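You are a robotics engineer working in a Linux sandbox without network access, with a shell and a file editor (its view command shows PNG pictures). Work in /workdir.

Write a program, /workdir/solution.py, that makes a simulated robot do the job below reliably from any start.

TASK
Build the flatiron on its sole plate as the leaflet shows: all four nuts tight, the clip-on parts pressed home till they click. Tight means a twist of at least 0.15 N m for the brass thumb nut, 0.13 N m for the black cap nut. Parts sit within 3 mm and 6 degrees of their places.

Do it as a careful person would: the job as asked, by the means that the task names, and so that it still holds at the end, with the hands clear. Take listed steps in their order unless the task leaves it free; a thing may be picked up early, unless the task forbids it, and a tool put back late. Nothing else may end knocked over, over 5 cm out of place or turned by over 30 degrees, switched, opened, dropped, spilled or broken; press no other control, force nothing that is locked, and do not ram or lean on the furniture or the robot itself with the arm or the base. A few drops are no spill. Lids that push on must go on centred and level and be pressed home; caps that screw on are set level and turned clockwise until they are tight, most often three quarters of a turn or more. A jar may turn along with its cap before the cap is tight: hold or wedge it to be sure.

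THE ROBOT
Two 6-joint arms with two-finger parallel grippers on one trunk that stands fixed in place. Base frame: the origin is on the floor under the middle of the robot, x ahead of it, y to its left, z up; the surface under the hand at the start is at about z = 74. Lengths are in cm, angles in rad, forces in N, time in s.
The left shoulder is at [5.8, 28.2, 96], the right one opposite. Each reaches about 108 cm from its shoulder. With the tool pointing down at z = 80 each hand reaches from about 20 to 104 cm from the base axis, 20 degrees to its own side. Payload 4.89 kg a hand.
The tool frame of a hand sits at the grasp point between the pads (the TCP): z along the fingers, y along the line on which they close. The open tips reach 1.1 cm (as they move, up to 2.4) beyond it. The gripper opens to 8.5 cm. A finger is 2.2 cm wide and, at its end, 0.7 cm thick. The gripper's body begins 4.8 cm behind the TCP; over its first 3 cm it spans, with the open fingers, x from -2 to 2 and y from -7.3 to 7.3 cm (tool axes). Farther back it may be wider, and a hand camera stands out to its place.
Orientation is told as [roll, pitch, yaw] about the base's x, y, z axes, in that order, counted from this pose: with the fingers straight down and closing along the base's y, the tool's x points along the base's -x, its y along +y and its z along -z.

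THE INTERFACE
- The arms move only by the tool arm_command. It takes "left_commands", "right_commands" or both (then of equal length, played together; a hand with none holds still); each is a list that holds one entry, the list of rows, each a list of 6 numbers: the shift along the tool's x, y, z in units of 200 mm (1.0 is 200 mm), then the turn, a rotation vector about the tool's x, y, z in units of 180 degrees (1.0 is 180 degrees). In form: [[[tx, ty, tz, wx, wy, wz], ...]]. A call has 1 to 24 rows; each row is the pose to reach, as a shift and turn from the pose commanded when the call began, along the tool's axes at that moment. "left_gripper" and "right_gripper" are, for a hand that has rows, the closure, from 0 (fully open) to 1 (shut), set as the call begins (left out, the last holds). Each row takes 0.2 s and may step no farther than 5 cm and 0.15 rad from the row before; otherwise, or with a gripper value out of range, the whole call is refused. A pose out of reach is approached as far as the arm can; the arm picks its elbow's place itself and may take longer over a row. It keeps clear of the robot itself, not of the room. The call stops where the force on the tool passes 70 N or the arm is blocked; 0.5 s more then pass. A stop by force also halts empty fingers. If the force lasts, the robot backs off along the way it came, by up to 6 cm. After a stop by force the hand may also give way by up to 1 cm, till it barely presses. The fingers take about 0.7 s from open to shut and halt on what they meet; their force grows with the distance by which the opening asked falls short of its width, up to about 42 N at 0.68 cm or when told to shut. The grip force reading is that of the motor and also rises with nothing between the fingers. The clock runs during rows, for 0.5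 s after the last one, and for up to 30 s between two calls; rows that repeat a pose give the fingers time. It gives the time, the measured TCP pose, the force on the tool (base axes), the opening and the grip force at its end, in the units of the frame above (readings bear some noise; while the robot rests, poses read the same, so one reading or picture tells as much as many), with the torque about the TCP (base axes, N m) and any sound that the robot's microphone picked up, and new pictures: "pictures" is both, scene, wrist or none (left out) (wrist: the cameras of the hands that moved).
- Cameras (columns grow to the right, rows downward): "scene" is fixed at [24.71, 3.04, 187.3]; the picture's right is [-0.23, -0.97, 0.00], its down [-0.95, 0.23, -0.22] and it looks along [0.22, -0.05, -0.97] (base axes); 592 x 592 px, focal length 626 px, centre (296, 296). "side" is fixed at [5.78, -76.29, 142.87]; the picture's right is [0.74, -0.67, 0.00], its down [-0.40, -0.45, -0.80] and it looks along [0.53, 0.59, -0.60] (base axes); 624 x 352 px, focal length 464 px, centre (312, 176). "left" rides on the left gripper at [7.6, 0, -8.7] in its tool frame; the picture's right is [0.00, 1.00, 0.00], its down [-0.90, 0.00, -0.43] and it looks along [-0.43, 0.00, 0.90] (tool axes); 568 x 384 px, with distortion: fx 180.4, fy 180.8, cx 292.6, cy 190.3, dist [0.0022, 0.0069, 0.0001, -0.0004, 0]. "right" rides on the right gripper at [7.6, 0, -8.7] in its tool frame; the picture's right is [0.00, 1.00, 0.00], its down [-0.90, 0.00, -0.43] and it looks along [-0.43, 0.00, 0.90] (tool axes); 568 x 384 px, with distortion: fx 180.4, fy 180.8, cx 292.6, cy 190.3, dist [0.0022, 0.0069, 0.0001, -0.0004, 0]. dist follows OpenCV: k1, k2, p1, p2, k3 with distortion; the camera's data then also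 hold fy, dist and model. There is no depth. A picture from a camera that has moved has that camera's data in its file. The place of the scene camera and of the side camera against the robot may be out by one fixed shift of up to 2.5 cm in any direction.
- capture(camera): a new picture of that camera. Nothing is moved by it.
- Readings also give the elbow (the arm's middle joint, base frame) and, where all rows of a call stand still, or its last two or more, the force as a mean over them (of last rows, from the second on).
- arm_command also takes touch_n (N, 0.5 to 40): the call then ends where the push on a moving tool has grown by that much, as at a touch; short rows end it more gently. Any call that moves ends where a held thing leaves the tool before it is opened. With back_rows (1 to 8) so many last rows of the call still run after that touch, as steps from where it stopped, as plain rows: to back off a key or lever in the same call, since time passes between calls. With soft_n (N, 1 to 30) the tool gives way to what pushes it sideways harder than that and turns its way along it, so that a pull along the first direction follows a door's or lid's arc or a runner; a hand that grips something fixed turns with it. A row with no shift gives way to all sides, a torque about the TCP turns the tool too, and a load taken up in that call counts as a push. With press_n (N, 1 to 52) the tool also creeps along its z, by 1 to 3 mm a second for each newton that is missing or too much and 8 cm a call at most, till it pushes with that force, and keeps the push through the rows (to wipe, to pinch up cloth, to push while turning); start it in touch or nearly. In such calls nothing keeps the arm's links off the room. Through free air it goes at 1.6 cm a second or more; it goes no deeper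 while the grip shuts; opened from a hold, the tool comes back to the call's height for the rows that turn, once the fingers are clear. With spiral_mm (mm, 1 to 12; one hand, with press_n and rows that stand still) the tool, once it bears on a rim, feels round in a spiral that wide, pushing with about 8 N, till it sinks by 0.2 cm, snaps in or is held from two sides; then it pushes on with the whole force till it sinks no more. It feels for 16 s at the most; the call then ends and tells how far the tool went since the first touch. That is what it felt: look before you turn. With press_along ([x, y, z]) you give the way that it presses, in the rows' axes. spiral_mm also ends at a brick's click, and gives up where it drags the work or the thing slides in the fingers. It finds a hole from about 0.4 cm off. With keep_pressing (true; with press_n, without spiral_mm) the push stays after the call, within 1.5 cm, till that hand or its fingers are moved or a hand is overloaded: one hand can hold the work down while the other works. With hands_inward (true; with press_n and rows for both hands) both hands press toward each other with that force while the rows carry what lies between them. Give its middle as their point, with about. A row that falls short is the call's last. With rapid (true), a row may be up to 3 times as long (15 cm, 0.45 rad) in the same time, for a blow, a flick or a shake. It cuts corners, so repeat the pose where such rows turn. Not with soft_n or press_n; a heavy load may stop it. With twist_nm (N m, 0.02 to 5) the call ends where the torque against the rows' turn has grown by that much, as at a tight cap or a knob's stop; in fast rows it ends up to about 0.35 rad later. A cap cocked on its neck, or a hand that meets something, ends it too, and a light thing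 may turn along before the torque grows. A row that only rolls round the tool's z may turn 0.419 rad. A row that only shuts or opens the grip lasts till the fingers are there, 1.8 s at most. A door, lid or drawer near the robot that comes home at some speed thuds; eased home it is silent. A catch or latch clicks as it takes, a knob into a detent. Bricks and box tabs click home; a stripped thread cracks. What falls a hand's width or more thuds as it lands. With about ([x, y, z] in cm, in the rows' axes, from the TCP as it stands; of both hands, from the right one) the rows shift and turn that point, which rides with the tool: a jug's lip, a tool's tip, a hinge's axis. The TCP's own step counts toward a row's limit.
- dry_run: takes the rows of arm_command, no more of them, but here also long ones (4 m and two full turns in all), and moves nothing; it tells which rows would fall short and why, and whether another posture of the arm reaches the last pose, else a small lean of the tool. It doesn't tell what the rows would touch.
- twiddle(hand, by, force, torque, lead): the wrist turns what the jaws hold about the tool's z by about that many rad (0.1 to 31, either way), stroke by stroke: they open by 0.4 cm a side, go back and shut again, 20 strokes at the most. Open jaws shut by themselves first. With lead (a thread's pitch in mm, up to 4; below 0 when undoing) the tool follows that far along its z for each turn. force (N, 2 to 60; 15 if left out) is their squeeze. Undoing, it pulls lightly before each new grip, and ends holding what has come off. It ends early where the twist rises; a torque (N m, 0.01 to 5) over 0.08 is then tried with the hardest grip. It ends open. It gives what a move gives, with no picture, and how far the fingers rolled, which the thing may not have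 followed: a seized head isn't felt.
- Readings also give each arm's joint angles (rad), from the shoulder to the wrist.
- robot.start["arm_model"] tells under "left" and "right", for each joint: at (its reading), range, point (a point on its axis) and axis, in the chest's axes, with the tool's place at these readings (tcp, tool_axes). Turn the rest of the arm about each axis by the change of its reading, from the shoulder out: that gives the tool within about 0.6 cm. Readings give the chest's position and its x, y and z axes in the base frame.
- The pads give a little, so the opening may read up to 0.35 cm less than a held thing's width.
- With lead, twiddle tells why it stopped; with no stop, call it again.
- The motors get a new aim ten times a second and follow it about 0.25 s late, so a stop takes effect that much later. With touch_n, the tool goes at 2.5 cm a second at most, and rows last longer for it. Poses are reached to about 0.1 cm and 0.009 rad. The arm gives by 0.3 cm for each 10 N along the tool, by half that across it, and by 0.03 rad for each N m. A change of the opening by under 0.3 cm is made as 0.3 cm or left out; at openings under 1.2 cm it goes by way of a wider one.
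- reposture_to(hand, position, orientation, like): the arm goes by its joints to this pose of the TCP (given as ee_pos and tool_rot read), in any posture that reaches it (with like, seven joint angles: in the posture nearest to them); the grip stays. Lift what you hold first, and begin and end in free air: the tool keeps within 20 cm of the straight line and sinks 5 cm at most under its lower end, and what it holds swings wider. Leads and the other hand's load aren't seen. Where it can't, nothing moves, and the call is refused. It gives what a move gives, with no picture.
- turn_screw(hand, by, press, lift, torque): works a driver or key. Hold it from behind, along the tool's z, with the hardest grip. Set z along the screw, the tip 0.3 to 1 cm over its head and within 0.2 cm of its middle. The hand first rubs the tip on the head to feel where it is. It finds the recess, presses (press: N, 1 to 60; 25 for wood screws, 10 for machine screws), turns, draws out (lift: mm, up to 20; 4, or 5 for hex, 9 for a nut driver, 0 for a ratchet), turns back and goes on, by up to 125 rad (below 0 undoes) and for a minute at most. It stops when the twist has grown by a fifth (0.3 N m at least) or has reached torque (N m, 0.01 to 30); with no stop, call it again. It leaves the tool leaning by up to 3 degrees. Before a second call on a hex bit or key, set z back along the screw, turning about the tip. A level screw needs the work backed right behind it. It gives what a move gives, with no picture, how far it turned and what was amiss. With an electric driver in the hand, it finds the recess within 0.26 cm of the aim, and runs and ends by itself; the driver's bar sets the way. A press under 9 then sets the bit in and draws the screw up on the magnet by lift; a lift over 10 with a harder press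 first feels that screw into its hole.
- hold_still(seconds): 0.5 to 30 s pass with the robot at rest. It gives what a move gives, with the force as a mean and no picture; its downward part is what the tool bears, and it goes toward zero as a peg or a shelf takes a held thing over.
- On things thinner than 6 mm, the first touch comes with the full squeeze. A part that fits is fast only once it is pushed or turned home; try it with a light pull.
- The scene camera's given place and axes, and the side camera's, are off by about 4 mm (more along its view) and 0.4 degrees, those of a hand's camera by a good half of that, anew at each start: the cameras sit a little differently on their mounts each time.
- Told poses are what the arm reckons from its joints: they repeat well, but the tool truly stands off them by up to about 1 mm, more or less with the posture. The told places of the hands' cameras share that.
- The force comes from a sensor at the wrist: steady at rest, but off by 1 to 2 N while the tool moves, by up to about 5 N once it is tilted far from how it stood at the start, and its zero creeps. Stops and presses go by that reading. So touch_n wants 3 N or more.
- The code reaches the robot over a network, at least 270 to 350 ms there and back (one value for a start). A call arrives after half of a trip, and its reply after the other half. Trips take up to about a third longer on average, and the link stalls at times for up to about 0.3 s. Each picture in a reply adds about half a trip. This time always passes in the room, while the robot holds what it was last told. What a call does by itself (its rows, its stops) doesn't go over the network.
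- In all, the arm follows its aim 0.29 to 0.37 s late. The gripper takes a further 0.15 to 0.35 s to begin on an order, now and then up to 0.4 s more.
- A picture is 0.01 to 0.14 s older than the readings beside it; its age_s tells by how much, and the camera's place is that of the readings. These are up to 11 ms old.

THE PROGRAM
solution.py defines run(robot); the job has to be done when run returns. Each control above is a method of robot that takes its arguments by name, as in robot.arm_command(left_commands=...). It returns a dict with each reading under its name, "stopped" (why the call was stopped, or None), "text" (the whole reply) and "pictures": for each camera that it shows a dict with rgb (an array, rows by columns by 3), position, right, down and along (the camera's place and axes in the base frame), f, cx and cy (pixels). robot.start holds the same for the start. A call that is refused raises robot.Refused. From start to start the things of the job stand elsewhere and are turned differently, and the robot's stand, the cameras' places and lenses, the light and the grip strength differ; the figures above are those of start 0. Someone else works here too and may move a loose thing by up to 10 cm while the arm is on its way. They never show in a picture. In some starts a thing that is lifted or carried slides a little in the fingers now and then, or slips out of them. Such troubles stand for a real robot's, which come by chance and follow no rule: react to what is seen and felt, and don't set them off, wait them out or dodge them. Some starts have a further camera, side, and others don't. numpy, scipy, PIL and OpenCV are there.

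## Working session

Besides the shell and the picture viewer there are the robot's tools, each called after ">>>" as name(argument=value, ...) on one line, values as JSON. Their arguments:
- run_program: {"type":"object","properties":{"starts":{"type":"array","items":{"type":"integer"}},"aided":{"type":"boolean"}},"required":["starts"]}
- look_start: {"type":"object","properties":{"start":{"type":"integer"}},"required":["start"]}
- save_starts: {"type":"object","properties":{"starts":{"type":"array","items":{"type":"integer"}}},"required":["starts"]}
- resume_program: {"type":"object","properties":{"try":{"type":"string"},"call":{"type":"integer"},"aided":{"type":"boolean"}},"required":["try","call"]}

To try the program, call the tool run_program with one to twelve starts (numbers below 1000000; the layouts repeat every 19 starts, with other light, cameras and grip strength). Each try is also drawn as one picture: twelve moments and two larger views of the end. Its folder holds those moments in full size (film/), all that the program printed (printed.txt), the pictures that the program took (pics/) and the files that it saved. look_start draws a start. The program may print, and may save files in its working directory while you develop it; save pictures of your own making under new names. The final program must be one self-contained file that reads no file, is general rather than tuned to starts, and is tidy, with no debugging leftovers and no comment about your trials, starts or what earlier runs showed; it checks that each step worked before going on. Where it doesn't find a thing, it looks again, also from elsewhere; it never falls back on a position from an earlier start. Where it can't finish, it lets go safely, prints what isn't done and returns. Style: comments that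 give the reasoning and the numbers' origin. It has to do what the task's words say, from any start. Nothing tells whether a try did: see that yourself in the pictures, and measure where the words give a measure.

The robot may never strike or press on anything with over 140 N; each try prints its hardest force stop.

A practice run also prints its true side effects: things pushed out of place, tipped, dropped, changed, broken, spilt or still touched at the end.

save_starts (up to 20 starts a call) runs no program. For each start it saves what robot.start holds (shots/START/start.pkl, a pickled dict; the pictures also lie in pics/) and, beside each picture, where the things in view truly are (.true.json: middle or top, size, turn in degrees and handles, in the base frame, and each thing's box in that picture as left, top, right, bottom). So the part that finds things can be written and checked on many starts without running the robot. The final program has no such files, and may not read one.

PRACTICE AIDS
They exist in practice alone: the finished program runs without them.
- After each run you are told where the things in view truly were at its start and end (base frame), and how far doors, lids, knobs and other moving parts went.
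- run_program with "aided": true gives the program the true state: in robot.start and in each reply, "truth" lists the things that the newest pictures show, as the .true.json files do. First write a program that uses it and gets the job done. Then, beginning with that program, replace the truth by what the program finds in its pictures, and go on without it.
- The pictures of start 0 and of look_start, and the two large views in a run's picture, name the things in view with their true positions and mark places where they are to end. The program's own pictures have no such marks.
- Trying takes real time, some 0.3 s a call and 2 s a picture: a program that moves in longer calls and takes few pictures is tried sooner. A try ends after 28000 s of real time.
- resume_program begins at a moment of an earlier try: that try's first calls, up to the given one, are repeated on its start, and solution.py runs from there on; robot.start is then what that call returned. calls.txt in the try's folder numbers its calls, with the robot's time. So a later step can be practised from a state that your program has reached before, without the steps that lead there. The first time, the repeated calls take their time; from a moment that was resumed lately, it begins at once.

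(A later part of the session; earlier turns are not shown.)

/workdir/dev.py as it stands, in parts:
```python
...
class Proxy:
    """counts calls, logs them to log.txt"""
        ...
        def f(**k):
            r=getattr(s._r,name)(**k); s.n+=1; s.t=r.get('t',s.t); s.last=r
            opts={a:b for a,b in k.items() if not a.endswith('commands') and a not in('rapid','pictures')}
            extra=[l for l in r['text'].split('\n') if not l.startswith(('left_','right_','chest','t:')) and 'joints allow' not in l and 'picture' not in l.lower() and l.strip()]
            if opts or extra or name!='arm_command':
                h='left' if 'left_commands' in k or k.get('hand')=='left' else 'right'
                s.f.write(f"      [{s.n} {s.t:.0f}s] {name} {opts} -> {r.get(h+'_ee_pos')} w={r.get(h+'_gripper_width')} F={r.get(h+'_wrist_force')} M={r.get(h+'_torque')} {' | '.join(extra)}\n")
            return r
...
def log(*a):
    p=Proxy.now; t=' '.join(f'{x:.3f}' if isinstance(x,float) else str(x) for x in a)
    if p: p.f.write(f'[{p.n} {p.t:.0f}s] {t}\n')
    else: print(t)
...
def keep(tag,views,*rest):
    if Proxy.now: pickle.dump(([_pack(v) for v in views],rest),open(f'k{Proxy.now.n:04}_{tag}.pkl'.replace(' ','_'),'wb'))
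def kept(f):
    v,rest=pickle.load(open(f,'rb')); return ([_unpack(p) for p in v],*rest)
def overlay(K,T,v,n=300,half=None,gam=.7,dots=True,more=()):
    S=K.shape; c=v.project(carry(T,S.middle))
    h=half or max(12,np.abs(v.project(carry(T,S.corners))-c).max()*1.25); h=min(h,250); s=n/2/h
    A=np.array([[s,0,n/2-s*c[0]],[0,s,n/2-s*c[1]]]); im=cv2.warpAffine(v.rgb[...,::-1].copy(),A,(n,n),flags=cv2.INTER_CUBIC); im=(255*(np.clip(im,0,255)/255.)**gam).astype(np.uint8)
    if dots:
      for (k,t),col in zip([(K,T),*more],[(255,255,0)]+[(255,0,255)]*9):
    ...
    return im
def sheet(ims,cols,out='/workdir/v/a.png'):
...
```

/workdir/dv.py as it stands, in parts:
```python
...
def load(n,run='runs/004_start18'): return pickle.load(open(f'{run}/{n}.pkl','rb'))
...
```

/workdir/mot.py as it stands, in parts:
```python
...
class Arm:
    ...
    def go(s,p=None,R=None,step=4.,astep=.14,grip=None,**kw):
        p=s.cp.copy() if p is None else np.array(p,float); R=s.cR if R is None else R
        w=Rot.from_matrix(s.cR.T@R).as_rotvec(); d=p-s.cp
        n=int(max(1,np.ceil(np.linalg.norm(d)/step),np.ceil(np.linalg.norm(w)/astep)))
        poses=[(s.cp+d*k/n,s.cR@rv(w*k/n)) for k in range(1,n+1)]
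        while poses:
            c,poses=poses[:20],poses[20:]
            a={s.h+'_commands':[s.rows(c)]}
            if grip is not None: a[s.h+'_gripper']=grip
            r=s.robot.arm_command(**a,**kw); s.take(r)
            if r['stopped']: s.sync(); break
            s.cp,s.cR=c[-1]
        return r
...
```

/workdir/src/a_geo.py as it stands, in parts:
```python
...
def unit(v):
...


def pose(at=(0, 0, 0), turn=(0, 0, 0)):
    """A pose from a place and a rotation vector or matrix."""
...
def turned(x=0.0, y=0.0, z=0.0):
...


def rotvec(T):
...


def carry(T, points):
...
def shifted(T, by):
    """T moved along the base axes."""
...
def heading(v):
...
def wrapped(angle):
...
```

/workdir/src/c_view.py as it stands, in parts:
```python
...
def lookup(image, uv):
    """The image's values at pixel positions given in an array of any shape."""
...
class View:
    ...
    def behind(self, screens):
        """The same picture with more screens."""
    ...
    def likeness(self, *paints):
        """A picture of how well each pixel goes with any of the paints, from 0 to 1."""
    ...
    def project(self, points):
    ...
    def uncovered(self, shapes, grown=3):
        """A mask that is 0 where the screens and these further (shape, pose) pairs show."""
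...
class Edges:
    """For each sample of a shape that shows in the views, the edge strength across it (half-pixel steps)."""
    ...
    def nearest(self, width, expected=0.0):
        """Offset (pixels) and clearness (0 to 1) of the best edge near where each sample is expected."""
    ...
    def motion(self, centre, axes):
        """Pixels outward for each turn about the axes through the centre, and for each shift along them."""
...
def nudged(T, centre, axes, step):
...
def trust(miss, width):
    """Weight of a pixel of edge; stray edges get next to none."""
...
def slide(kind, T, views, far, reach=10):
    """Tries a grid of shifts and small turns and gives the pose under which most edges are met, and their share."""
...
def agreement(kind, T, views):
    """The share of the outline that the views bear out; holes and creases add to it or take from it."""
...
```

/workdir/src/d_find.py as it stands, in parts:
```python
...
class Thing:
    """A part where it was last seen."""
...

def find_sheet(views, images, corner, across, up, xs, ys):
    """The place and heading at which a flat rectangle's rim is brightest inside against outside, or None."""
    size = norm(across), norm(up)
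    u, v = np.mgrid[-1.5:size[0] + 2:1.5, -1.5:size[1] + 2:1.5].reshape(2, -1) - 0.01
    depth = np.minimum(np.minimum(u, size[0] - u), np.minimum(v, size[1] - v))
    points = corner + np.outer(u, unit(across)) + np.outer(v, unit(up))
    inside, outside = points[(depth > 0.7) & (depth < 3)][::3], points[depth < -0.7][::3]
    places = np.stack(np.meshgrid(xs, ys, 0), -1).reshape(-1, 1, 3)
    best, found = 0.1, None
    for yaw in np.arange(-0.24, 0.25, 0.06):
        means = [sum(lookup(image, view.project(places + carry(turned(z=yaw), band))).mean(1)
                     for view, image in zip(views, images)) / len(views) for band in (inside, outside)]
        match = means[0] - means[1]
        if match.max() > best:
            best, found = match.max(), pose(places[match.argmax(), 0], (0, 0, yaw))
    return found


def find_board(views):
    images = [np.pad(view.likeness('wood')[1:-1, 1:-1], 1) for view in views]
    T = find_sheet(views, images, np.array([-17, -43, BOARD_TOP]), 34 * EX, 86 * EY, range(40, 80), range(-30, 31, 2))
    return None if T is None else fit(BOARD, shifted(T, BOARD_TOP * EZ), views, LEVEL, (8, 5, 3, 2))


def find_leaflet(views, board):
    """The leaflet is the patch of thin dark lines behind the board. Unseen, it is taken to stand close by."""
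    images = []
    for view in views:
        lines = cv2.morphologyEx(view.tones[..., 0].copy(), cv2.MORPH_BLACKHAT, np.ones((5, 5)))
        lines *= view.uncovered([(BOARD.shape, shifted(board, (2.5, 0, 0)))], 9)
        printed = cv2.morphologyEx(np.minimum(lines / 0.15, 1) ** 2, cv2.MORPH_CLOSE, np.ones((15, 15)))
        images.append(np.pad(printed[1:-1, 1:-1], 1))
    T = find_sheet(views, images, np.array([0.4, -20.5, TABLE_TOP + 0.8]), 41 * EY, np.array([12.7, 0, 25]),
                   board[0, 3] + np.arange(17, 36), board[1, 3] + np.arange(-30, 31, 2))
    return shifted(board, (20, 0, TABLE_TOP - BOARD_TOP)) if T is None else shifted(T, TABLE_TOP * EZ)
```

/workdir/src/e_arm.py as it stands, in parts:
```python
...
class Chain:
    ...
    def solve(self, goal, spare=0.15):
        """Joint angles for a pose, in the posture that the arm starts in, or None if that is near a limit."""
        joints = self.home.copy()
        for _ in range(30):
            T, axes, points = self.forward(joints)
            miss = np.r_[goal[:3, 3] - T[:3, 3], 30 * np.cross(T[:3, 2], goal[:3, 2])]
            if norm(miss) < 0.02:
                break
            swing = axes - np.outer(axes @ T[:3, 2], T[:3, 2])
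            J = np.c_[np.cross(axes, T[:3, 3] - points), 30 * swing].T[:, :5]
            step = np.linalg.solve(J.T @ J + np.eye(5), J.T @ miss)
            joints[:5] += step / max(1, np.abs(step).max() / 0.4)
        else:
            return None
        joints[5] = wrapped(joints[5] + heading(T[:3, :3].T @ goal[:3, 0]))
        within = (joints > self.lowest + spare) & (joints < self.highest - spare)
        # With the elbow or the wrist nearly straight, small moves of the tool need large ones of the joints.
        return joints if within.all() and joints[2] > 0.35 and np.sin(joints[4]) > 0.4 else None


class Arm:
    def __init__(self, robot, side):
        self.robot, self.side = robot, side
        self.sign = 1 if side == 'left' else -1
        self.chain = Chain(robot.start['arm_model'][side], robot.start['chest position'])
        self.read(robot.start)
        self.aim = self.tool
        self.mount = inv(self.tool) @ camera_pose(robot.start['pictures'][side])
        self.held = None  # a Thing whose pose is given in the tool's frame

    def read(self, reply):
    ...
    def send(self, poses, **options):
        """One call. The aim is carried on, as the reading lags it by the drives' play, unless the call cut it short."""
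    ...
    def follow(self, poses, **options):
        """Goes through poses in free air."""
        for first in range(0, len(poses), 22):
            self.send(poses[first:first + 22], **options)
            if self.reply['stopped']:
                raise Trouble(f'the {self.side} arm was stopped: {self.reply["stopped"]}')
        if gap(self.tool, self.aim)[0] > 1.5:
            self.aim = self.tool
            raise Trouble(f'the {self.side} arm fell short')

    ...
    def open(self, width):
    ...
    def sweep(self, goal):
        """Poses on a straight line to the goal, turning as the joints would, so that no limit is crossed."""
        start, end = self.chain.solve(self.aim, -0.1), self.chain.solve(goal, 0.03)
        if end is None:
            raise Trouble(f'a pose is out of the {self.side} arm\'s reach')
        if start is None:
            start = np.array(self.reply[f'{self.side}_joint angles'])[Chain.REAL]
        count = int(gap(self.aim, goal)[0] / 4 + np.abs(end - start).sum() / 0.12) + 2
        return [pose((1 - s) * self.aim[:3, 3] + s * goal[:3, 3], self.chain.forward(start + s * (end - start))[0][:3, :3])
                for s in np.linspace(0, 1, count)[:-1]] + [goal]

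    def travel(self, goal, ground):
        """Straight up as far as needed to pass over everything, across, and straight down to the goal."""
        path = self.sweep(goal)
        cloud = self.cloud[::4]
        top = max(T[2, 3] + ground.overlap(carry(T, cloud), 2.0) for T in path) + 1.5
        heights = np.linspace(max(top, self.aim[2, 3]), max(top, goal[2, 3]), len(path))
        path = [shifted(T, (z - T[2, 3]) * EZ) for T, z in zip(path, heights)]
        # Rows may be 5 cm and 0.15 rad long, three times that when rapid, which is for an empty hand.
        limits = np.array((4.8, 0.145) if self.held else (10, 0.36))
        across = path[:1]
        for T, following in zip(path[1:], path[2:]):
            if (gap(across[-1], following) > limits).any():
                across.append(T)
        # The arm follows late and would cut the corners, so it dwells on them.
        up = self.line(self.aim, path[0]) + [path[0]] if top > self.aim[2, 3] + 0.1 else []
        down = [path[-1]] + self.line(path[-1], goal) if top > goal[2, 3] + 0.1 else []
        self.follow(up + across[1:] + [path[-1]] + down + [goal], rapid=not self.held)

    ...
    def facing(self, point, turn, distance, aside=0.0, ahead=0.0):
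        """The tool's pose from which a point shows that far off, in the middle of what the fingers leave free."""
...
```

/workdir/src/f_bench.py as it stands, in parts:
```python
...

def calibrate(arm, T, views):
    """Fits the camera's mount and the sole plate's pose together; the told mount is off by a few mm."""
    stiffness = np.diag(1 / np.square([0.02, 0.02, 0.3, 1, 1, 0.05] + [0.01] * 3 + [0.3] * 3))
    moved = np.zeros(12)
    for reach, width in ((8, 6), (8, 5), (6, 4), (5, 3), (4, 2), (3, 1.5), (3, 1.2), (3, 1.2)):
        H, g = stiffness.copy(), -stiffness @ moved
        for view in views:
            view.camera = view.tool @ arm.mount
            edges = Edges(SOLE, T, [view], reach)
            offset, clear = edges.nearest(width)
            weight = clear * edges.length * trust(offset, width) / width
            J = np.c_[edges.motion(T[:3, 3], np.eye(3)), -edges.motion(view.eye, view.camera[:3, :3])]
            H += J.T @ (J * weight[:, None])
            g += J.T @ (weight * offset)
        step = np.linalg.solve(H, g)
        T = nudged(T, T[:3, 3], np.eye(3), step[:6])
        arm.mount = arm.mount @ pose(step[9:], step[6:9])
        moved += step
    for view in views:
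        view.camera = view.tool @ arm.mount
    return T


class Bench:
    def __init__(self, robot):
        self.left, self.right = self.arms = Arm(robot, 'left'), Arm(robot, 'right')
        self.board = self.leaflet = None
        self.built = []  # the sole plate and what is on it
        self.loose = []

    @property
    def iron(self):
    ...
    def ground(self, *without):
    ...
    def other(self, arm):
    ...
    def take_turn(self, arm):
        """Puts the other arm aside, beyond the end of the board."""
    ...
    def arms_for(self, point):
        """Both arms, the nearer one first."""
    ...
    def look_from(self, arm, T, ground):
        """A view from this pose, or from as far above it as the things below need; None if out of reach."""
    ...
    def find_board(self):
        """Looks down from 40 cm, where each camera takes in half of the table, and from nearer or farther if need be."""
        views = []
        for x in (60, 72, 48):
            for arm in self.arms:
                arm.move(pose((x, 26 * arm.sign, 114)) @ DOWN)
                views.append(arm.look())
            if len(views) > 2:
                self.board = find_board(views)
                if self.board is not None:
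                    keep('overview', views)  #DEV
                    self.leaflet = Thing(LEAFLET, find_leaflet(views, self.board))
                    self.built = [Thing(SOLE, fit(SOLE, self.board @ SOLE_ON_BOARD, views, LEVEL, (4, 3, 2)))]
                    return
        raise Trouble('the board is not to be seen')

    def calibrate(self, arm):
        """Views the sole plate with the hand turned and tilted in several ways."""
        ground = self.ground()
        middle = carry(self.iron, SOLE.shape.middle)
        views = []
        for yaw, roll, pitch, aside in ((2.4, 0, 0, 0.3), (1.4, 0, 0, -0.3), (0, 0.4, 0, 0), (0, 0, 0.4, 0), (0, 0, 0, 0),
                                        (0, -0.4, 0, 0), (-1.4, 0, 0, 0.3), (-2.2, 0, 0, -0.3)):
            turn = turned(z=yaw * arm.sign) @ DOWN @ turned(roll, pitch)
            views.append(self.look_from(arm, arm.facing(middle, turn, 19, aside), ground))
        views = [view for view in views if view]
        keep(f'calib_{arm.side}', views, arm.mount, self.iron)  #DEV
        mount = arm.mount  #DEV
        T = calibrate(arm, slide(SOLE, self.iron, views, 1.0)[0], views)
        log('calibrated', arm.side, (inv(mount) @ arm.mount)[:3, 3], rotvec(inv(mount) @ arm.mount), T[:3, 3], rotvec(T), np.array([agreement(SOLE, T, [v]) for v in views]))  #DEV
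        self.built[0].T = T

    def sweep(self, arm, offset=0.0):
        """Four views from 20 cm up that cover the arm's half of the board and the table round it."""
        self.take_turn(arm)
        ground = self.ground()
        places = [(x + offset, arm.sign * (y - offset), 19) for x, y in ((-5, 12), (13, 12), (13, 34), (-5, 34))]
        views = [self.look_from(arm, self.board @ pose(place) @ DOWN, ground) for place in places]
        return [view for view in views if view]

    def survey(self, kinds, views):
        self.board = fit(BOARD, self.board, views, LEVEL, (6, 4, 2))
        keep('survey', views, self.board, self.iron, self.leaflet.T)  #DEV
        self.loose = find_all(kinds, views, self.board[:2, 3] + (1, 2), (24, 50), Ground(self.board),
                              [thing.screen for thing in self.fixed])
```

```bash
cd /workdir
python - <<'EOF'
p='/workdir/src/e_arm.py'; s=open(p).read()
s=s.replace('''        for first in range(0, len(poses), 22):
            self.send(poses[first:first + 22], **options)
''','''        while poses:
            # A call takes 24 rows, and its rotation vectors must stay well below half a turn.
            count = next((k + 1 for k, T in enumerate(poses[:24]) if gap(self.aim, T)[1] > 1.7), 24)
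            self.send(poses[:count], **options)
            poses = poses[count:]
''')
s=s.replace("(4.8, 0.145) if self.held else (10, 0.36)","(4.8, 0.125) if self.held else (10, 0.36)")
s=s.replace("np.abs(end - start).sum() / 0.12) + 2","np.abs(end - start).sum() / 0.06) + 2")
open(p,'w').write(s)
p='/workdir/src/f_bench.py'; s=open(p).read()
s=s.replace("turned(z=yaw * arm.sign)","turned(z=-yaw * arm.sign)")
open(p,'w').write(s)
EOF
cat >> dev.py <<'EOF'
def guarded(f):
    def run(robot):
        try: f(Proxy(robot))
        except Exception: log('CRASH',traceback.format_exc()); print('crash')
    return run
EOF
cat > solution.py <<'EOF'
import sys; sys.path.insert(0,'/workdir')
from dev import *
@guarded
def run(robot):
    b=Bench(robot); b.find_board(); views=[]
    for arm in b.arms:
        b.take_turn(arm); b.calibrate(arm); views+=b.sweep(arm)
    keep('survey',views,b.board,b.iron,b.leaflet.T)
EOF
```

```text
(no output)
```

>>> run_program(starts=[31], aided=true)

```text
start 31: the program ran to its end; ended at 17 s after 10 calls; force stops 0; side effects: none; picture: runs/011_start31/film.png
truly, at the start (base frame, cm): heating element middle [40.0, 31.3, 76.0], turned -90.0 degrees; insulating plate middle [50.5, 31.3, 76.0], turned -90.0 degrees; pressure plate middle [58.2, 42.6, 75.5], turned 167.0 degrees; steel cover middle [63.8, -27.6, 76.6], turned -113.0 degrees; handle deck middle [48.8, -27.4, 76.1], turned -90.0 degrees; brass thumb nut middle [44.7, -3.2, 75.4], turned 124.0 degrees; brass thumb nut middle [44.8, 3.4, 75.4], turned 0.0 degrees; thermal fuse middle [40.5, 4.5, 76.1], turned -90.0 degrees; terminal block middle [34.9, 15.3, 75.4], turned -145.0 degrees; thermostat middle [41.9, -20.5, 75.8], turned 177.0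 degrees; black cap nut middle [55.1, 20.3, 75.7], turned 83.0 degrees; black cap nut middle [56.1, 26.0, 75.7], turned 98.0 degrees; heat dial middle [68.9, 24.7, 75.3], turned -154.0 degrees; iron handle middle [36.3, -15.8, 76.3], turned -158.0 degrees; heel rest middle [67.0, 11.0, 75.6], turned 4.0 degrees; cord guard middle [31.0, -2.0, 74.7], turned -22.0 degrees
truly, at the end (base frame, cm): heating element middle [40.0, 31.3, 76.0], turned -90.0 degrees; insulating plate middle [50.5, 31.3, 76.0], turned -90.0 degrees; pressure plate middle [58.2, 42.6, 75.5], turned 167.0 degrees; steel cover middle [63.8, -27.6, 76.6], turned -113.0 degrees; handle deck middle [48.8, -27.4, 76.1], turned -90.0 degrees; brass thumb nut middle [44.7, -3.2, 75.4], turned 124.0 degrees; brass thumb nut middle [44.8, 3.4, 75.4], turned 0.0 degrees; thermal fuse middle [40.5, 4.5, 76.1], turned -90.0 degrees; terminal block middle [34.9, 15.3, 75.4], turned -145.0 degrees; thermostat middle [41.9, -20.5, 75.8], turned 177.0 degrees; black cap nut middle [55.1, 20.3, 75.7], turned 83.0 degrees; black cap nut middle [56.1, 26.0, 75.7], turned 98.0 degrees; heat dial middle [68.9, 24.7, 75.3], turned -154.0 degrees; iron handle middle [36.3, -15.8, 76.3], turned -158.0 degrees; heel rest middle [67.0, 11.0, 75.6], turned 4.0 degrees; cord guard middle [31.0, -2.0, 74.7], turned -22.0 degrees
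crash
```

```bash
cd /workdir && cat runs/011_start31/log.txt | cut -c1-330 | head -40; ls runs/011_start31
```

```text
[9 17s] CRASH Traceback (most recent call last):
  File "/workdir/src/e_arm.py", line 109, in call
    self.read(getattr(self.robot, control)(**arguments))
              ~~~~~~~~~~~~~~~~~~~~~~~~~~~~^^^^^^^^^^^^^
  File "/workdir/dev.py", line 17, in f
    r=getattr(s._r,name)(**k); s.n+=1; s.t=r.get('t',s.t); s.last=r
           ~~~~~~~~~~~~^^
Refused: row 7 steps farther than a row can; nothing moved

The above exception was the direct cause of the following exception:

Traceback (most recent call last):
  File "/workdir/dev.py", line 48, in run
    try: f(Proxy(robot))
         ~^^^^^^^^^^^^^^
  File "solution.py", line 7, in run
    b.take_turn(arm); b.calibrate(arm); views+=b.sweep(arm)
                      ~~~~~~~~~~~^^^^^
  File "/workdir/src/f_bench.py", line 94, in calibrate
    views.append(self.look_from(arm, arm.facing(middle, turn, 19, aside), ground))
                 ~~~~~~~~~~~~~~^^^^^^^^^^^^^^^^^^^^^^^^^^^^^^^^^^^^^^^^^^^^^^^^^^
  File "/workdir/src/f_bench.py", line 67, in look_from
    arm.travel(T, ground)
    ~~~~~~~~~~^^^^^^^^^^^
  File "/workdir/src/e_arm.py", line 185, in travel
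    self.follow(up + across[1:] + [path[-1]] + down + [goal], rapid=not self.held)
    ~~~~~~~~~~~^^^^^^^^^^^^^^^^^^^^^^^^^^^^^^^^^^^^^^^^^^^^^^^^^^^^^^^^^^^^^^^^^^^
  File "/workdir/src/e_arm.py", line 128, in follow
    self.send(poses[:count], **options)
    ~~~~~~~~~^^^^^^^^^^^^^^^^^^^^^^^^^^
  File "/workdir/src/e_arm.py", line 119, in send
    self.call('arm_command', **self.rows(poses), **options)
    ~~~~~~~~~^^^^^^^^^^^^^^^^^^^^^^^^^^^^^^^^^^^^^^^^^^^^^^
  File "/workdir/src/e_arm.py", line 111, in call
    raise Trouble(f'{control} was refused: {refusal}') from refusal
dev.Trouble: arm_command was refused: row 7 steps farther than a row can; nothing moved
calls.txt
film
film.png
k0008_overview.pkl
log.txt
pics
printed.txt
solution.py
```

```bash
cd /workdir && cat > t11.py <<'EOF'
from dev import *
class Fake:
    Refused=KeyError
    def __init__(s): s.start=pickle.load(open('shots/12/start.pkl','rb'))
views,=kept('runs/011_start31/k0008_overview.pkl')
b=Bench(Fake()); b.board=find_board(views); b.leaflet=Thing(LEAFLET,find_leaflet(views,b.board)); b.built=[Thing(SOLE,b.board@SOLE_ON_BOARD)]
print(b.board[:3,3],b.leaflet.T[:3,3],heading(b.leaflet.T[:,0]))
a=b.left; a.aim=pose((72,26,114))@DOWN
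def follow(poses,**k):
    for A,B in zip([a.aim]+poses,poses): print(B[:3,3],np.round(gap(A,B),3))
a.follow=follow
a.travel(a.facing(b.iron[:3,3],turned(z=-2.4)@DOWN,19,.3),b.ground())
sheet([np.uint8(v.rgb[...,::-1]) for v in views],2)
EOF
python t11.py
```

```text
[45.228 -0.059 74.87 ] [75.228  7.941 74.   ] 0.06
[ 65.423  20.977 108.406] [9.989 0.175]
[ 58.845  15.955 102.812] [9.989 0.241]
[52.268 10.932 97.218] [9.989 0.241]
[45.691  5.91  91.624] [9.989 0.241]
[39.5    1.183 86.359] [9.401 0.227]
[39.114  0.887 86.03 ] [0.588 2.758]
[39.114  0.887 86.03 ] [0. 0.]
```

View /workdir/v/a.png

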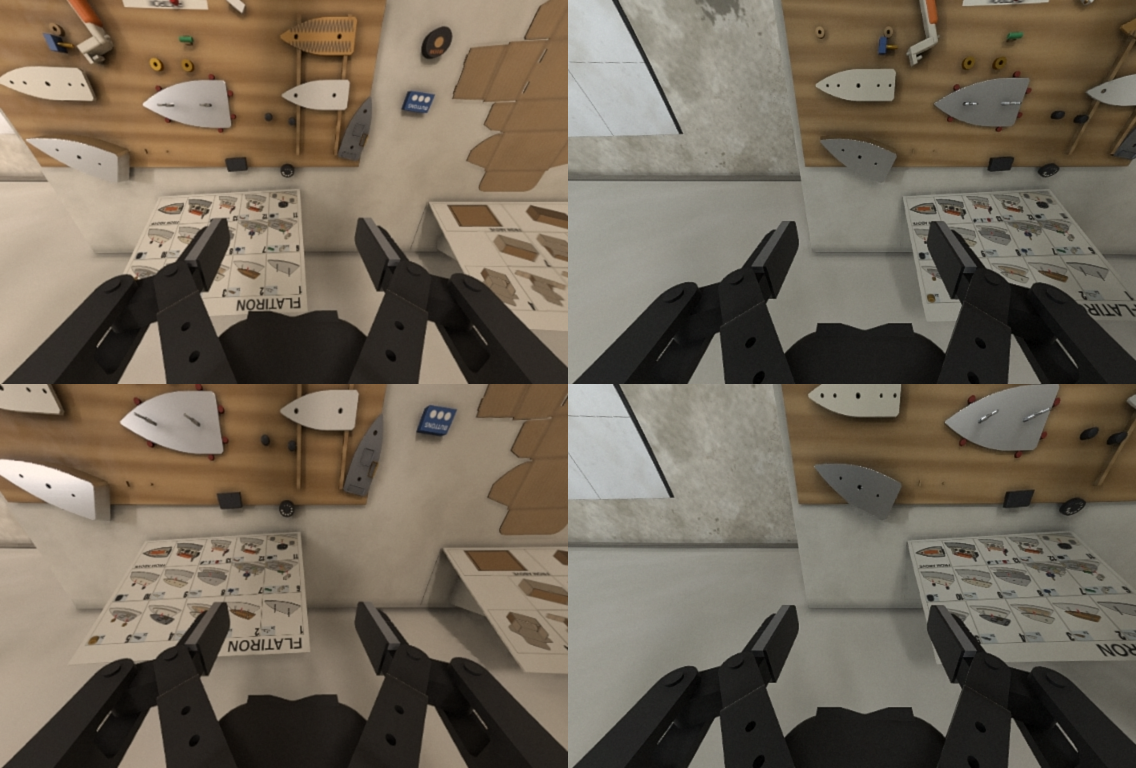

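```bash
cd /workdir && python - <<'EOF'
import pickle
s=pickle.load(open('shots/12/start.pkl','rb'))
for k in ('at','axis','range'): print(s['arm_model']['left'][k])
p='/workdir/src/e_arm.py'; s=open(p).read()
s=s.replace("joints[5] = wrapped(joints[5] + heading(T[:3, :3].T @ goal[:3, 0]))","joints[5] = wrapped(joints[5] + np.sign(axes[5] @ T[:3, 2]) * heading(T[:3, :3].T @ goal[:3, 0]))")
open(p,'w').write(s)
p='/workdir/src/f_bench.py'; s=open(p).read()
s=s.replace("for x in (60, 72, 48):","for x in (66, 48, 80):")
open(p,'w').write(s)
p='/workdir/src/d_find.py'; s=open(p).read()
a=s.index('def find_sheet'); 
s=s[:a]+'''def find_sheet(views, images, corner, across, up, xs, ys):
    """The place and heading at which a flat rectangle's rim is brightest inside against outside, or None."""
    size = norm(across), norm(up)
    u, v = np.mgrid[-1.5:size[0] + 2:1.5, -1.5:size[1] + 2:1.5].reshape(2, -1) - 0.01
    depth = np.minimum(np.minimum(u, size[0] - u), np.minimum(v, size[1] - v))
    points = corner + np.outer(u, unit(across)) + np.outer(v, unit(up))
    bands = points[(depth > 0.7) & (depth < 3)][::3], points[depth < -0.7][::3]
    places = np.stack(np.meshgrid(xs, ys, 0), -1).reshape(-1, 1, 3)
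    free = [np.pad(view.uncovered([], 9)[1:-1, 1:-1], 1) for view in views]
    layers = [np.dstack([image * mask, mask]) for image, mask in zip(images, free)]

    def brightness(points):
        total = sum(lookup(layer, view.project(points)) for view, layer in zip(views, layers))
        return (total[..., 0] / np.maximum(total[..., 1], 1)).mean(1)

    best, found = 0.1, None
    for yaw in np.arange(-0.24, 0.25, 0.06):
        inside, outside = (brightness(places + carry(turned(z=yaw), band)) for band in bands)
        match = inside - outside
        if match.max() > best:
            best, found = match.max(), pose(places[match.argmax(), 0], (0, 0, yaw))
    return found


def find_board(views):
    images = [view.likeness('wood') for view in views]
    T = find_sheet(views, images, np.array([-17, -43, BOARD_TOP]), 34 * EX, 86 * EY, range(40, 85), range(-30, 31, 2))
    return None if T is None else fit(BOARD, shifted(T, BOARD_TOP * EZ), views, LEVEL, (8, 5, 3, 2))


def find_leaflet(views, board):
    """The leaflet is the patch of thin dark lines behind the board. Unseen, it is taken to stand close by."""
    images = []
    for view in views:
        lines = cv2.morphologyEx(view.tones[..., 0].copy(), cv2.MORPH_BLACKHAT, np.ones((5, 5)))
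        lines *= view.uncovered([(BOARD.shape, shifted(board, (2.5, 0, 0)))], 9)
        images.append(cv2.morphologyEx(np.minimum(lines / 0.15, 1) ** 2, cv2.MORPH_CLOSE, np.ones((15, 15))))
    T = find_sheet(views, images, np.array([0.4, -20.5, TABLE_TOP + 0.8]), 41 * EY, np.array([12.7, 0, 25]),
                   board[0, 3] + np.arange(17, 36), board[1, 3] + np.arange(-30, 31, 2))
    return shifted(board, (20, 0, TABLE_TOP - BOARD_TOP)) if T is None else shifted(T, TABLE_TOP * EZ)
'''
open(p,'w').write(s)
EOF
python t11.py
```

```text
[0.00611, 0.27576, 0.0, 1.44182, 1.7174, 1.57062, 0.00611]
[[0.0, 0.0, -1.0], [0.006, 1.0, 0.0], [0.0, 0.0, 0.0], [0.006, 1.0, 0.0], [-0.006, -1.0, 0.0], [1.0, -0.006, 0.0], [0.0, 0.0001, 1.0]]
[[-2.96706, 2.96706], [-1.65806, 1.95477], [0.0, 0.0], [0.03491, 2.86234], [-1.15192, 4.76475], [-2.96706, 2.96706], [-3.05433, 3.05433]]
[50.945  1.593 74.87 ] [74.945  9.593 74.   ] 0.06
[ 68.011  22.608 109.907] [6.646 0.351]
[ 64.022  19.217 105.814] [6.646 0.351]
[ 60.033  15.825 101.721] [6.646 0.351]
[56.044 12.434 97.627] [6.646 0.351]
[52.055  9.042 93.534] [6.646 0.351]
[48.067  5.651 89.441] [6.646 0.351]
[44.742  2.824 86.03 ] [5.538 0.293]
[44.742  2.824 86.03 ] [0. 0.]
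```

>>> run_program(starts=[31], aided=true)

```text
start 31: the program ran to its end; ended at 105 s after 62 calls; force stops 0; side effects: none; picture: runs/012_start31/film.png
truly, at the start (base frame, cm): heating element middle [40.0, 31.3, 76.0], turned -90.0 degrees; insulating plate middle [50.5, 31.3, 76.0], turned -90.0 degrees; pressure plate middle [58.2, 42.6, 75.5], turned 167.0 degrees; steel cover middle [63.8, -27.6, 76.6], turned -113.0 degrees; handle deck middle [48.8, -27.4, 76.1], turned -90.0 degrees; brass thumb nut middle [44.7, -3.2, 75.4], turned 124.0 degrees; brass thumb nut middle [44.8, 3.4, 75.4], turned 0.0 degrees; thermal fuse middle [40.5, 4.5, 76.1], turned -90.0 degrees; terminal block middle [34.9, 15.3, 75.4], turned -145.0 degrees; thermostat middle [41.9, -20.5, 75.8], turned 177.0 degrees; black cap nut middle [55.1, 20.3, 75.7], turned 83.0 degrees; black cap nut middle [56.1, 26.0, 75.7], turned 98.0 degrees; heat dial middle [68.9, 24.7, 75.3], turned -154.0 degrees; iron handle middle [36.3, -15.8, 76.3], turned -158.0 degrees; heel rest middle [67.0, 11.0, 75.6], turned 4.0 degrees; cord guard middle [31.0, -2.0, 74.7], turned -22.0 degrees
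truly, at the end (base frame, cm): heating element middle [40.0, 31.3, 76.0], turned -90.0 degrees; insulating plate middle [50.5, 31.3, 76.0], turned -90.0 degrees; pressure plate middle [58.2, 42.6, 75.5], turned 167.0 degrees; steel cover middle [63.8, -27.6, 76.6], turned -113.0 degrees; handle deck middle [48.8, -27.4, 76.1], turned -90.0 degrees; brass thumb nut middle [44.7, -3.2, 75.4], turned 124.0 degrees; brass thumb nut middle [44.8, 3.4, 75.4], turned 0.0 degrees; thermal fuse middle [40.5, 4.5, 76.1], turned -90.0 degrees; terminal block middle [34.9, 15.3, 75.4], turned -145.0 degrees; thermostat middle [41.9, -20.5, 75.8], turned 177.0 degrees; black cap nut middle [55.1, 20.3, 75.7], turned 83.0 degrees; black cap nut middle [56.1, 26.0, 75.7], turned 98.0 degrees; heat dial middle [68.9, 24.7, 75.3], turned -154.0 degrees; iron handle middle [36.3, -15.8, 76.3], turned -158.0 degrees; heel rest middle [67.0, 11.0, 75.6], turned 4.0 degrees; cord guard middle [31.0, -2.0, 74.7], turned -22.0 degrees
```

```bash
cd /workdir && cat runs/012_start31/log.txt | cut -c1-330 | head -40; tail -1 runs/012_start31/calls.txt
```

```text
[26 44s] calibrated left [-0.121 -0.088 -0.355] [-0.009  0.006  0.001] [52.455  2.659 75.457] [ 0.02   0.022 -1.566] [0.736 0.419 0.654 0.526 0.554 0.486 0.466 0.457]
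[53 90s] calibrated right [ 0.06  -0.16   0.078] [-0.01  -0.008 -0.007] [52.559  2.815 75.685] [ 0.003 -0.002 -1.57 ] [0.466 0.535 0.549 0.543 0.544 0.5   0.344 0.536]
62 104.9 s arm_command
```

```bash
cd /workdir && cat > t12.py <<'EOF'
from dev import *
import types
ims=[]
for f in sorted(glob.glob(sys.argv[1]+'/k*calib*.pkl')):
    views,m,T=kept(f); a=types.SimpleNamespace(mount=m)
    T=calibrate(a,slide(SOLE,T,views,1.0)[0],views)
    print((inv(m)@a.mount)[:3,3],rotvec(inv(m)@a.mount),T[:3,3],rotvec(T))
    ims+=[overlay(SOLE,T,v,390,more=[(STUDS,T)]) for v in views]
sheet(ims,4)
EOF
python t12.py runs/012_start31
```

```text
[-0.121 -0.088 -0.355] [-0.009  0.006  0.001] [52.455  2.659 75.457] [ 0.02   0.022 -1.566]
[ 0.06  -0.16   0.078] [-0.01  -0.008 -0.007] [52.559  2.815 75.685] [ 0.003 -0.002 -1.57 ]
```

View /workdir/v/a.png

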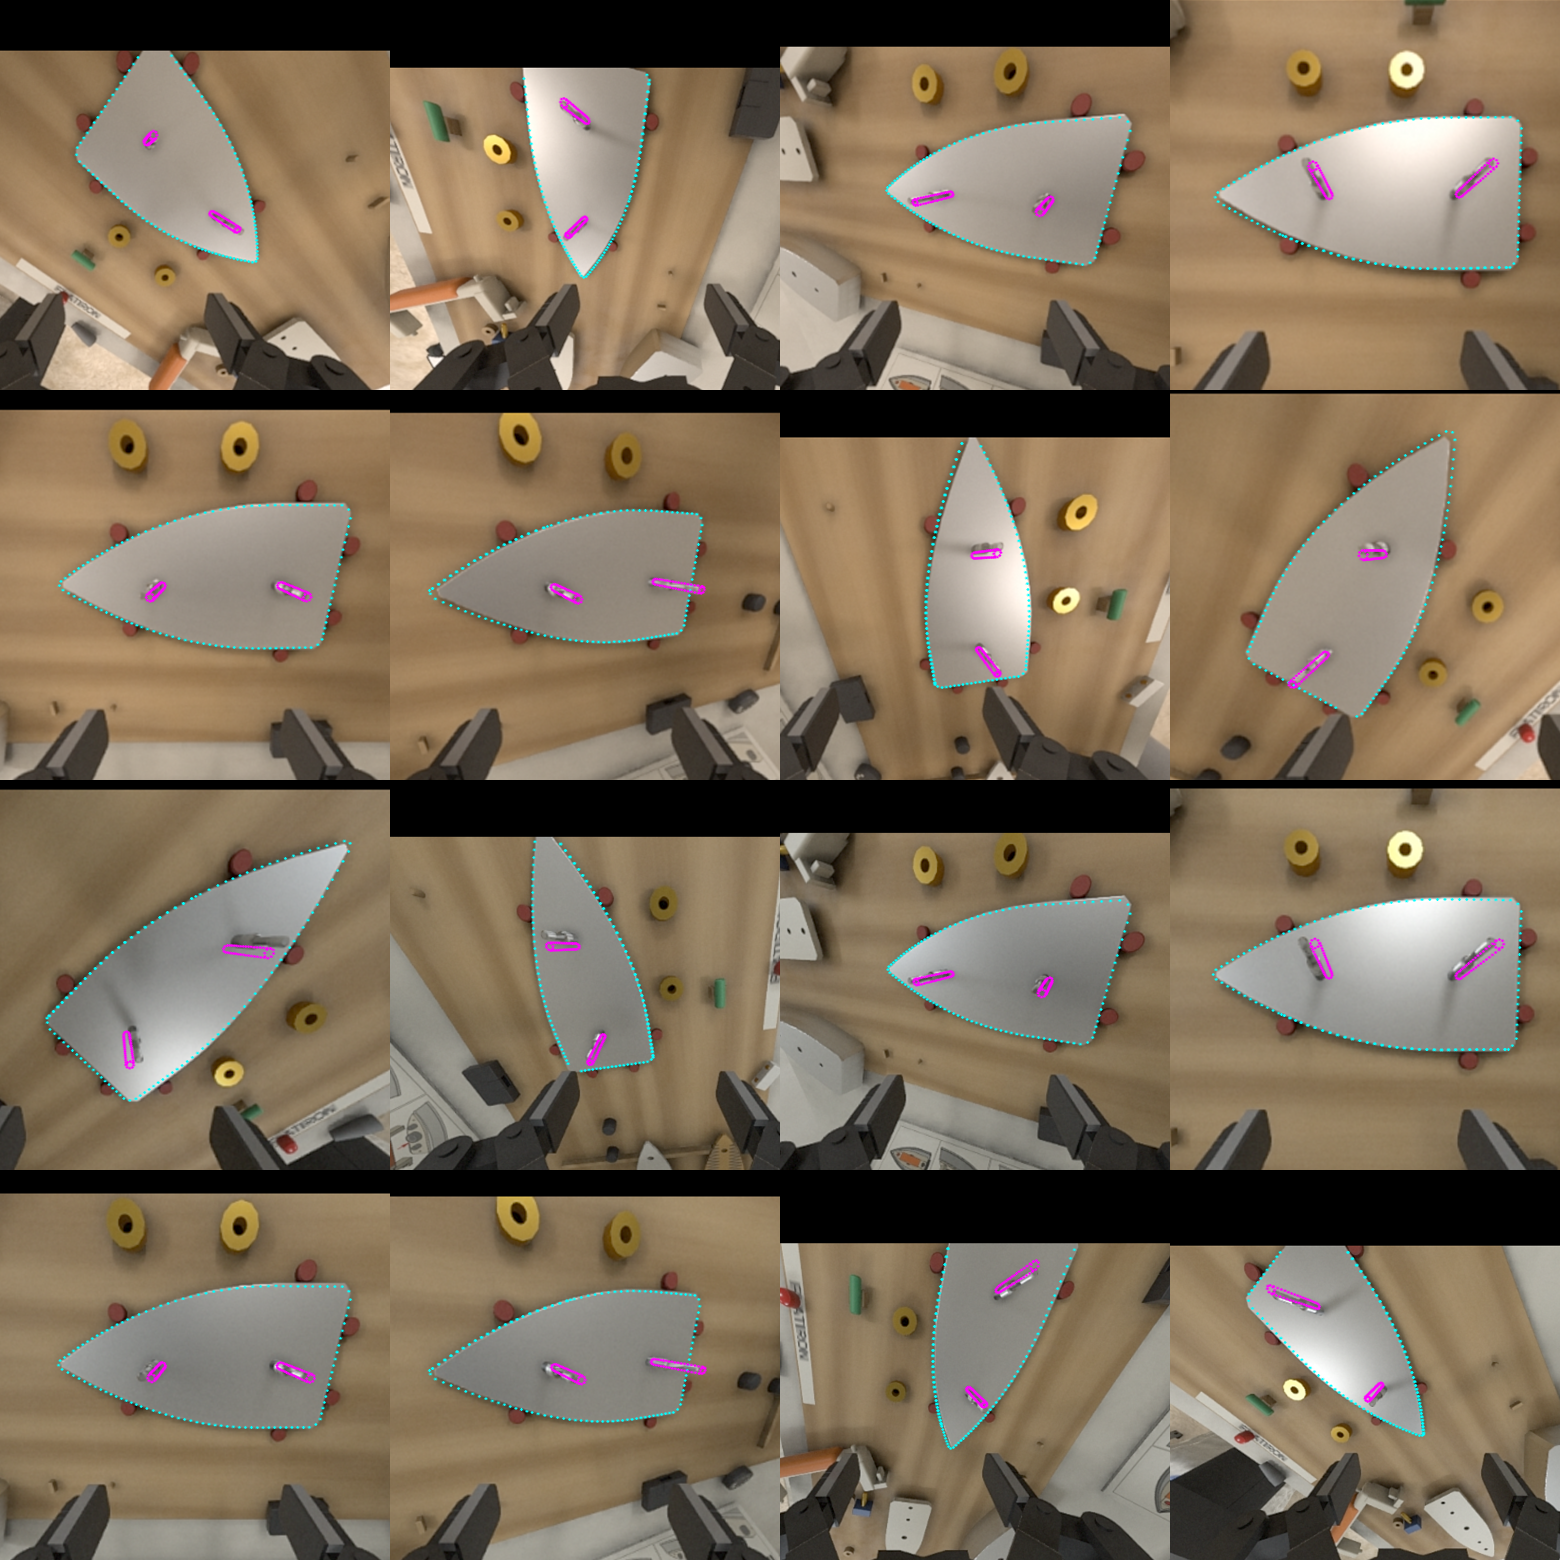

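```bash
cd /workdir
python - <<'EOF'
p='/workdir/src/f_bench.py'; s=open(p).read()
a=s.index('def calibrate(arm'); b=s.index('class Bench')
s=s[:a]+'''def calibrate(arm, thing, views):
    """Fits the camera's mount and a thing's pose together; the told mount is off by a few mm."""
    stiffness = np.diag(1 / np.square([0.1] * 3 + [1] * 3 + [0.01] * 3 + [0.3] * 3))
    T, moved = thing.T, np.zeros(12)
    for reach, width in ((8, 6), (8, 5), (6, 4), (5, 3), (4, 2), (3, 1.5), (3, 1.2), (3, 1.2)):
        H, g = stiffness.copy(), -stiffness @ moved
        for view in views:
            view.camera = view.tool @ arm.mount
            edges = Edges(thing.kind, T, [view], reach)
            offset, clear = edges.nearest(width)
            weight = clear * edges.length * trust(offset, width) / width
            J = np.c_[edges.motion(T[:3, 3], np.eye(3)), -edges.motion(view.eye, view.camera[:3, :3])]
            H += J.T @ (J * weight[:, None])
            g += J.T @ (weight * offset)
        step = np.linalg.solve(H, g)
        T = nudged(T, T[:3, 3], np.eye(3), step[:6])
        arm.mount = arm.mount @ pose(step[9:], step[6:9])
        moved += step
    for view in views:
        view.camera = view.tool @ arm.mount
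    thing.T = T


'''+s[b:]
a=s.index('    def calibrate(self'); b=s.index('    def sweep(self')
s=s[:a]+'''    def calibrate(self, arm):
        """Views the clearest plate on the arm's side with the hand turned and tilted in several ways."""
        self.take_turn(arm)
        ground = self.ground()
        thing = max(self.loose, key=lambda thing: thing.score + (self.arms_for(thing.centre)[0] is arm))
        views = []
        for yaw, roll, pitch, aside in ((0, 0.45, 0, 0), (0, 0, 0.45, 0), (0, -0.45, 0, 0), (-1.4, 0, 0, 0.3),
                                        (-2.4, 0, 0, -0.3), (0, 0, 0, 0), (1.4, 0, 0, -0.3), (2.4, 0, 0, 0.3)):
            turn = turned(z=-yaw * arm.sign) @ DOWN @ turned(roll, pitch)
            views.append(self.look_from(arm, arm.facing(thing.centre, turn, 17, aside), ground))
        views = [view.behind(other.screen for other in self.loose if other is not thing) for view in views if view]
        keep(f'calib_{arm.side}', views, arm.mount, thing)  #DEV
        mount = arm.mount  #DEV
        calibrate(arm, thing, views)
        log('calibrated', arm.side, thing.kind.name, (inv(mount) @ arm.mount)[:3, 3], rotvec(inv(mount) @ arm.mount), thing.T[:3, 3], rotvec(thing.T), np.array([agreement(thing.kind, thing.T, [v]) for v in views]))  #DEV

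'''+s[b:]
s=s.replace("        self.board = fit(BOARD, self.board, views, LEVEL, (6, 4, 2))\n        keep('survey', views, self.board, self.iron, self.leaflet.T)  #DEV\n","        self.board = fit(BOARD, self.board, views, LEVEL, (6, 4, 2))\n")
open(p,'w').write(s)
EOF
cat > solution.py <<'EOF'
import sys; sys.path.insert(0,'/workdir')
from dev import *
@guarded
def run(robot):
    b=Bench(robot); b.find_board(); sw={arm:b.sweep(arm) for arm in b.arms}; views=sum(sw.values(),[])
    b.survey([HANDLE,COVER,DECK,INSULATOR,PRESSURE_PLATE,HEATER],views)
    log([(t.kind.name,round(t.score,2)) for t in b.loose])
    for arm in b.arms[::-1]:
        b.calibrate(arm)
        for v in sw[arm]: v.camera=v.tool@arm.mount
        if arm is b.right or robot.start['right_ee_pos'][0]>60:
            g=b.ground(); m=carry(b.iron,SOLE.shape.middle)
            vs=[b.look_from(arm,arm.facing(m,turned(z=y)@DOWN,d,a),g) for y,d,a in((0,15,.5),(0,15,-.5),(1.57,21,.45),(1.57,21,-.45),(-1.57,21,-.45),(-1.57,21,.45))]
            keep('sole_'+arm.side,[v for v in vs if v],b.iron,b.board)
    keep('survey',views,b.board,b.iron,b.leaflet.T,robot.start['truth'])
EOF
```

```text
(no output)
```

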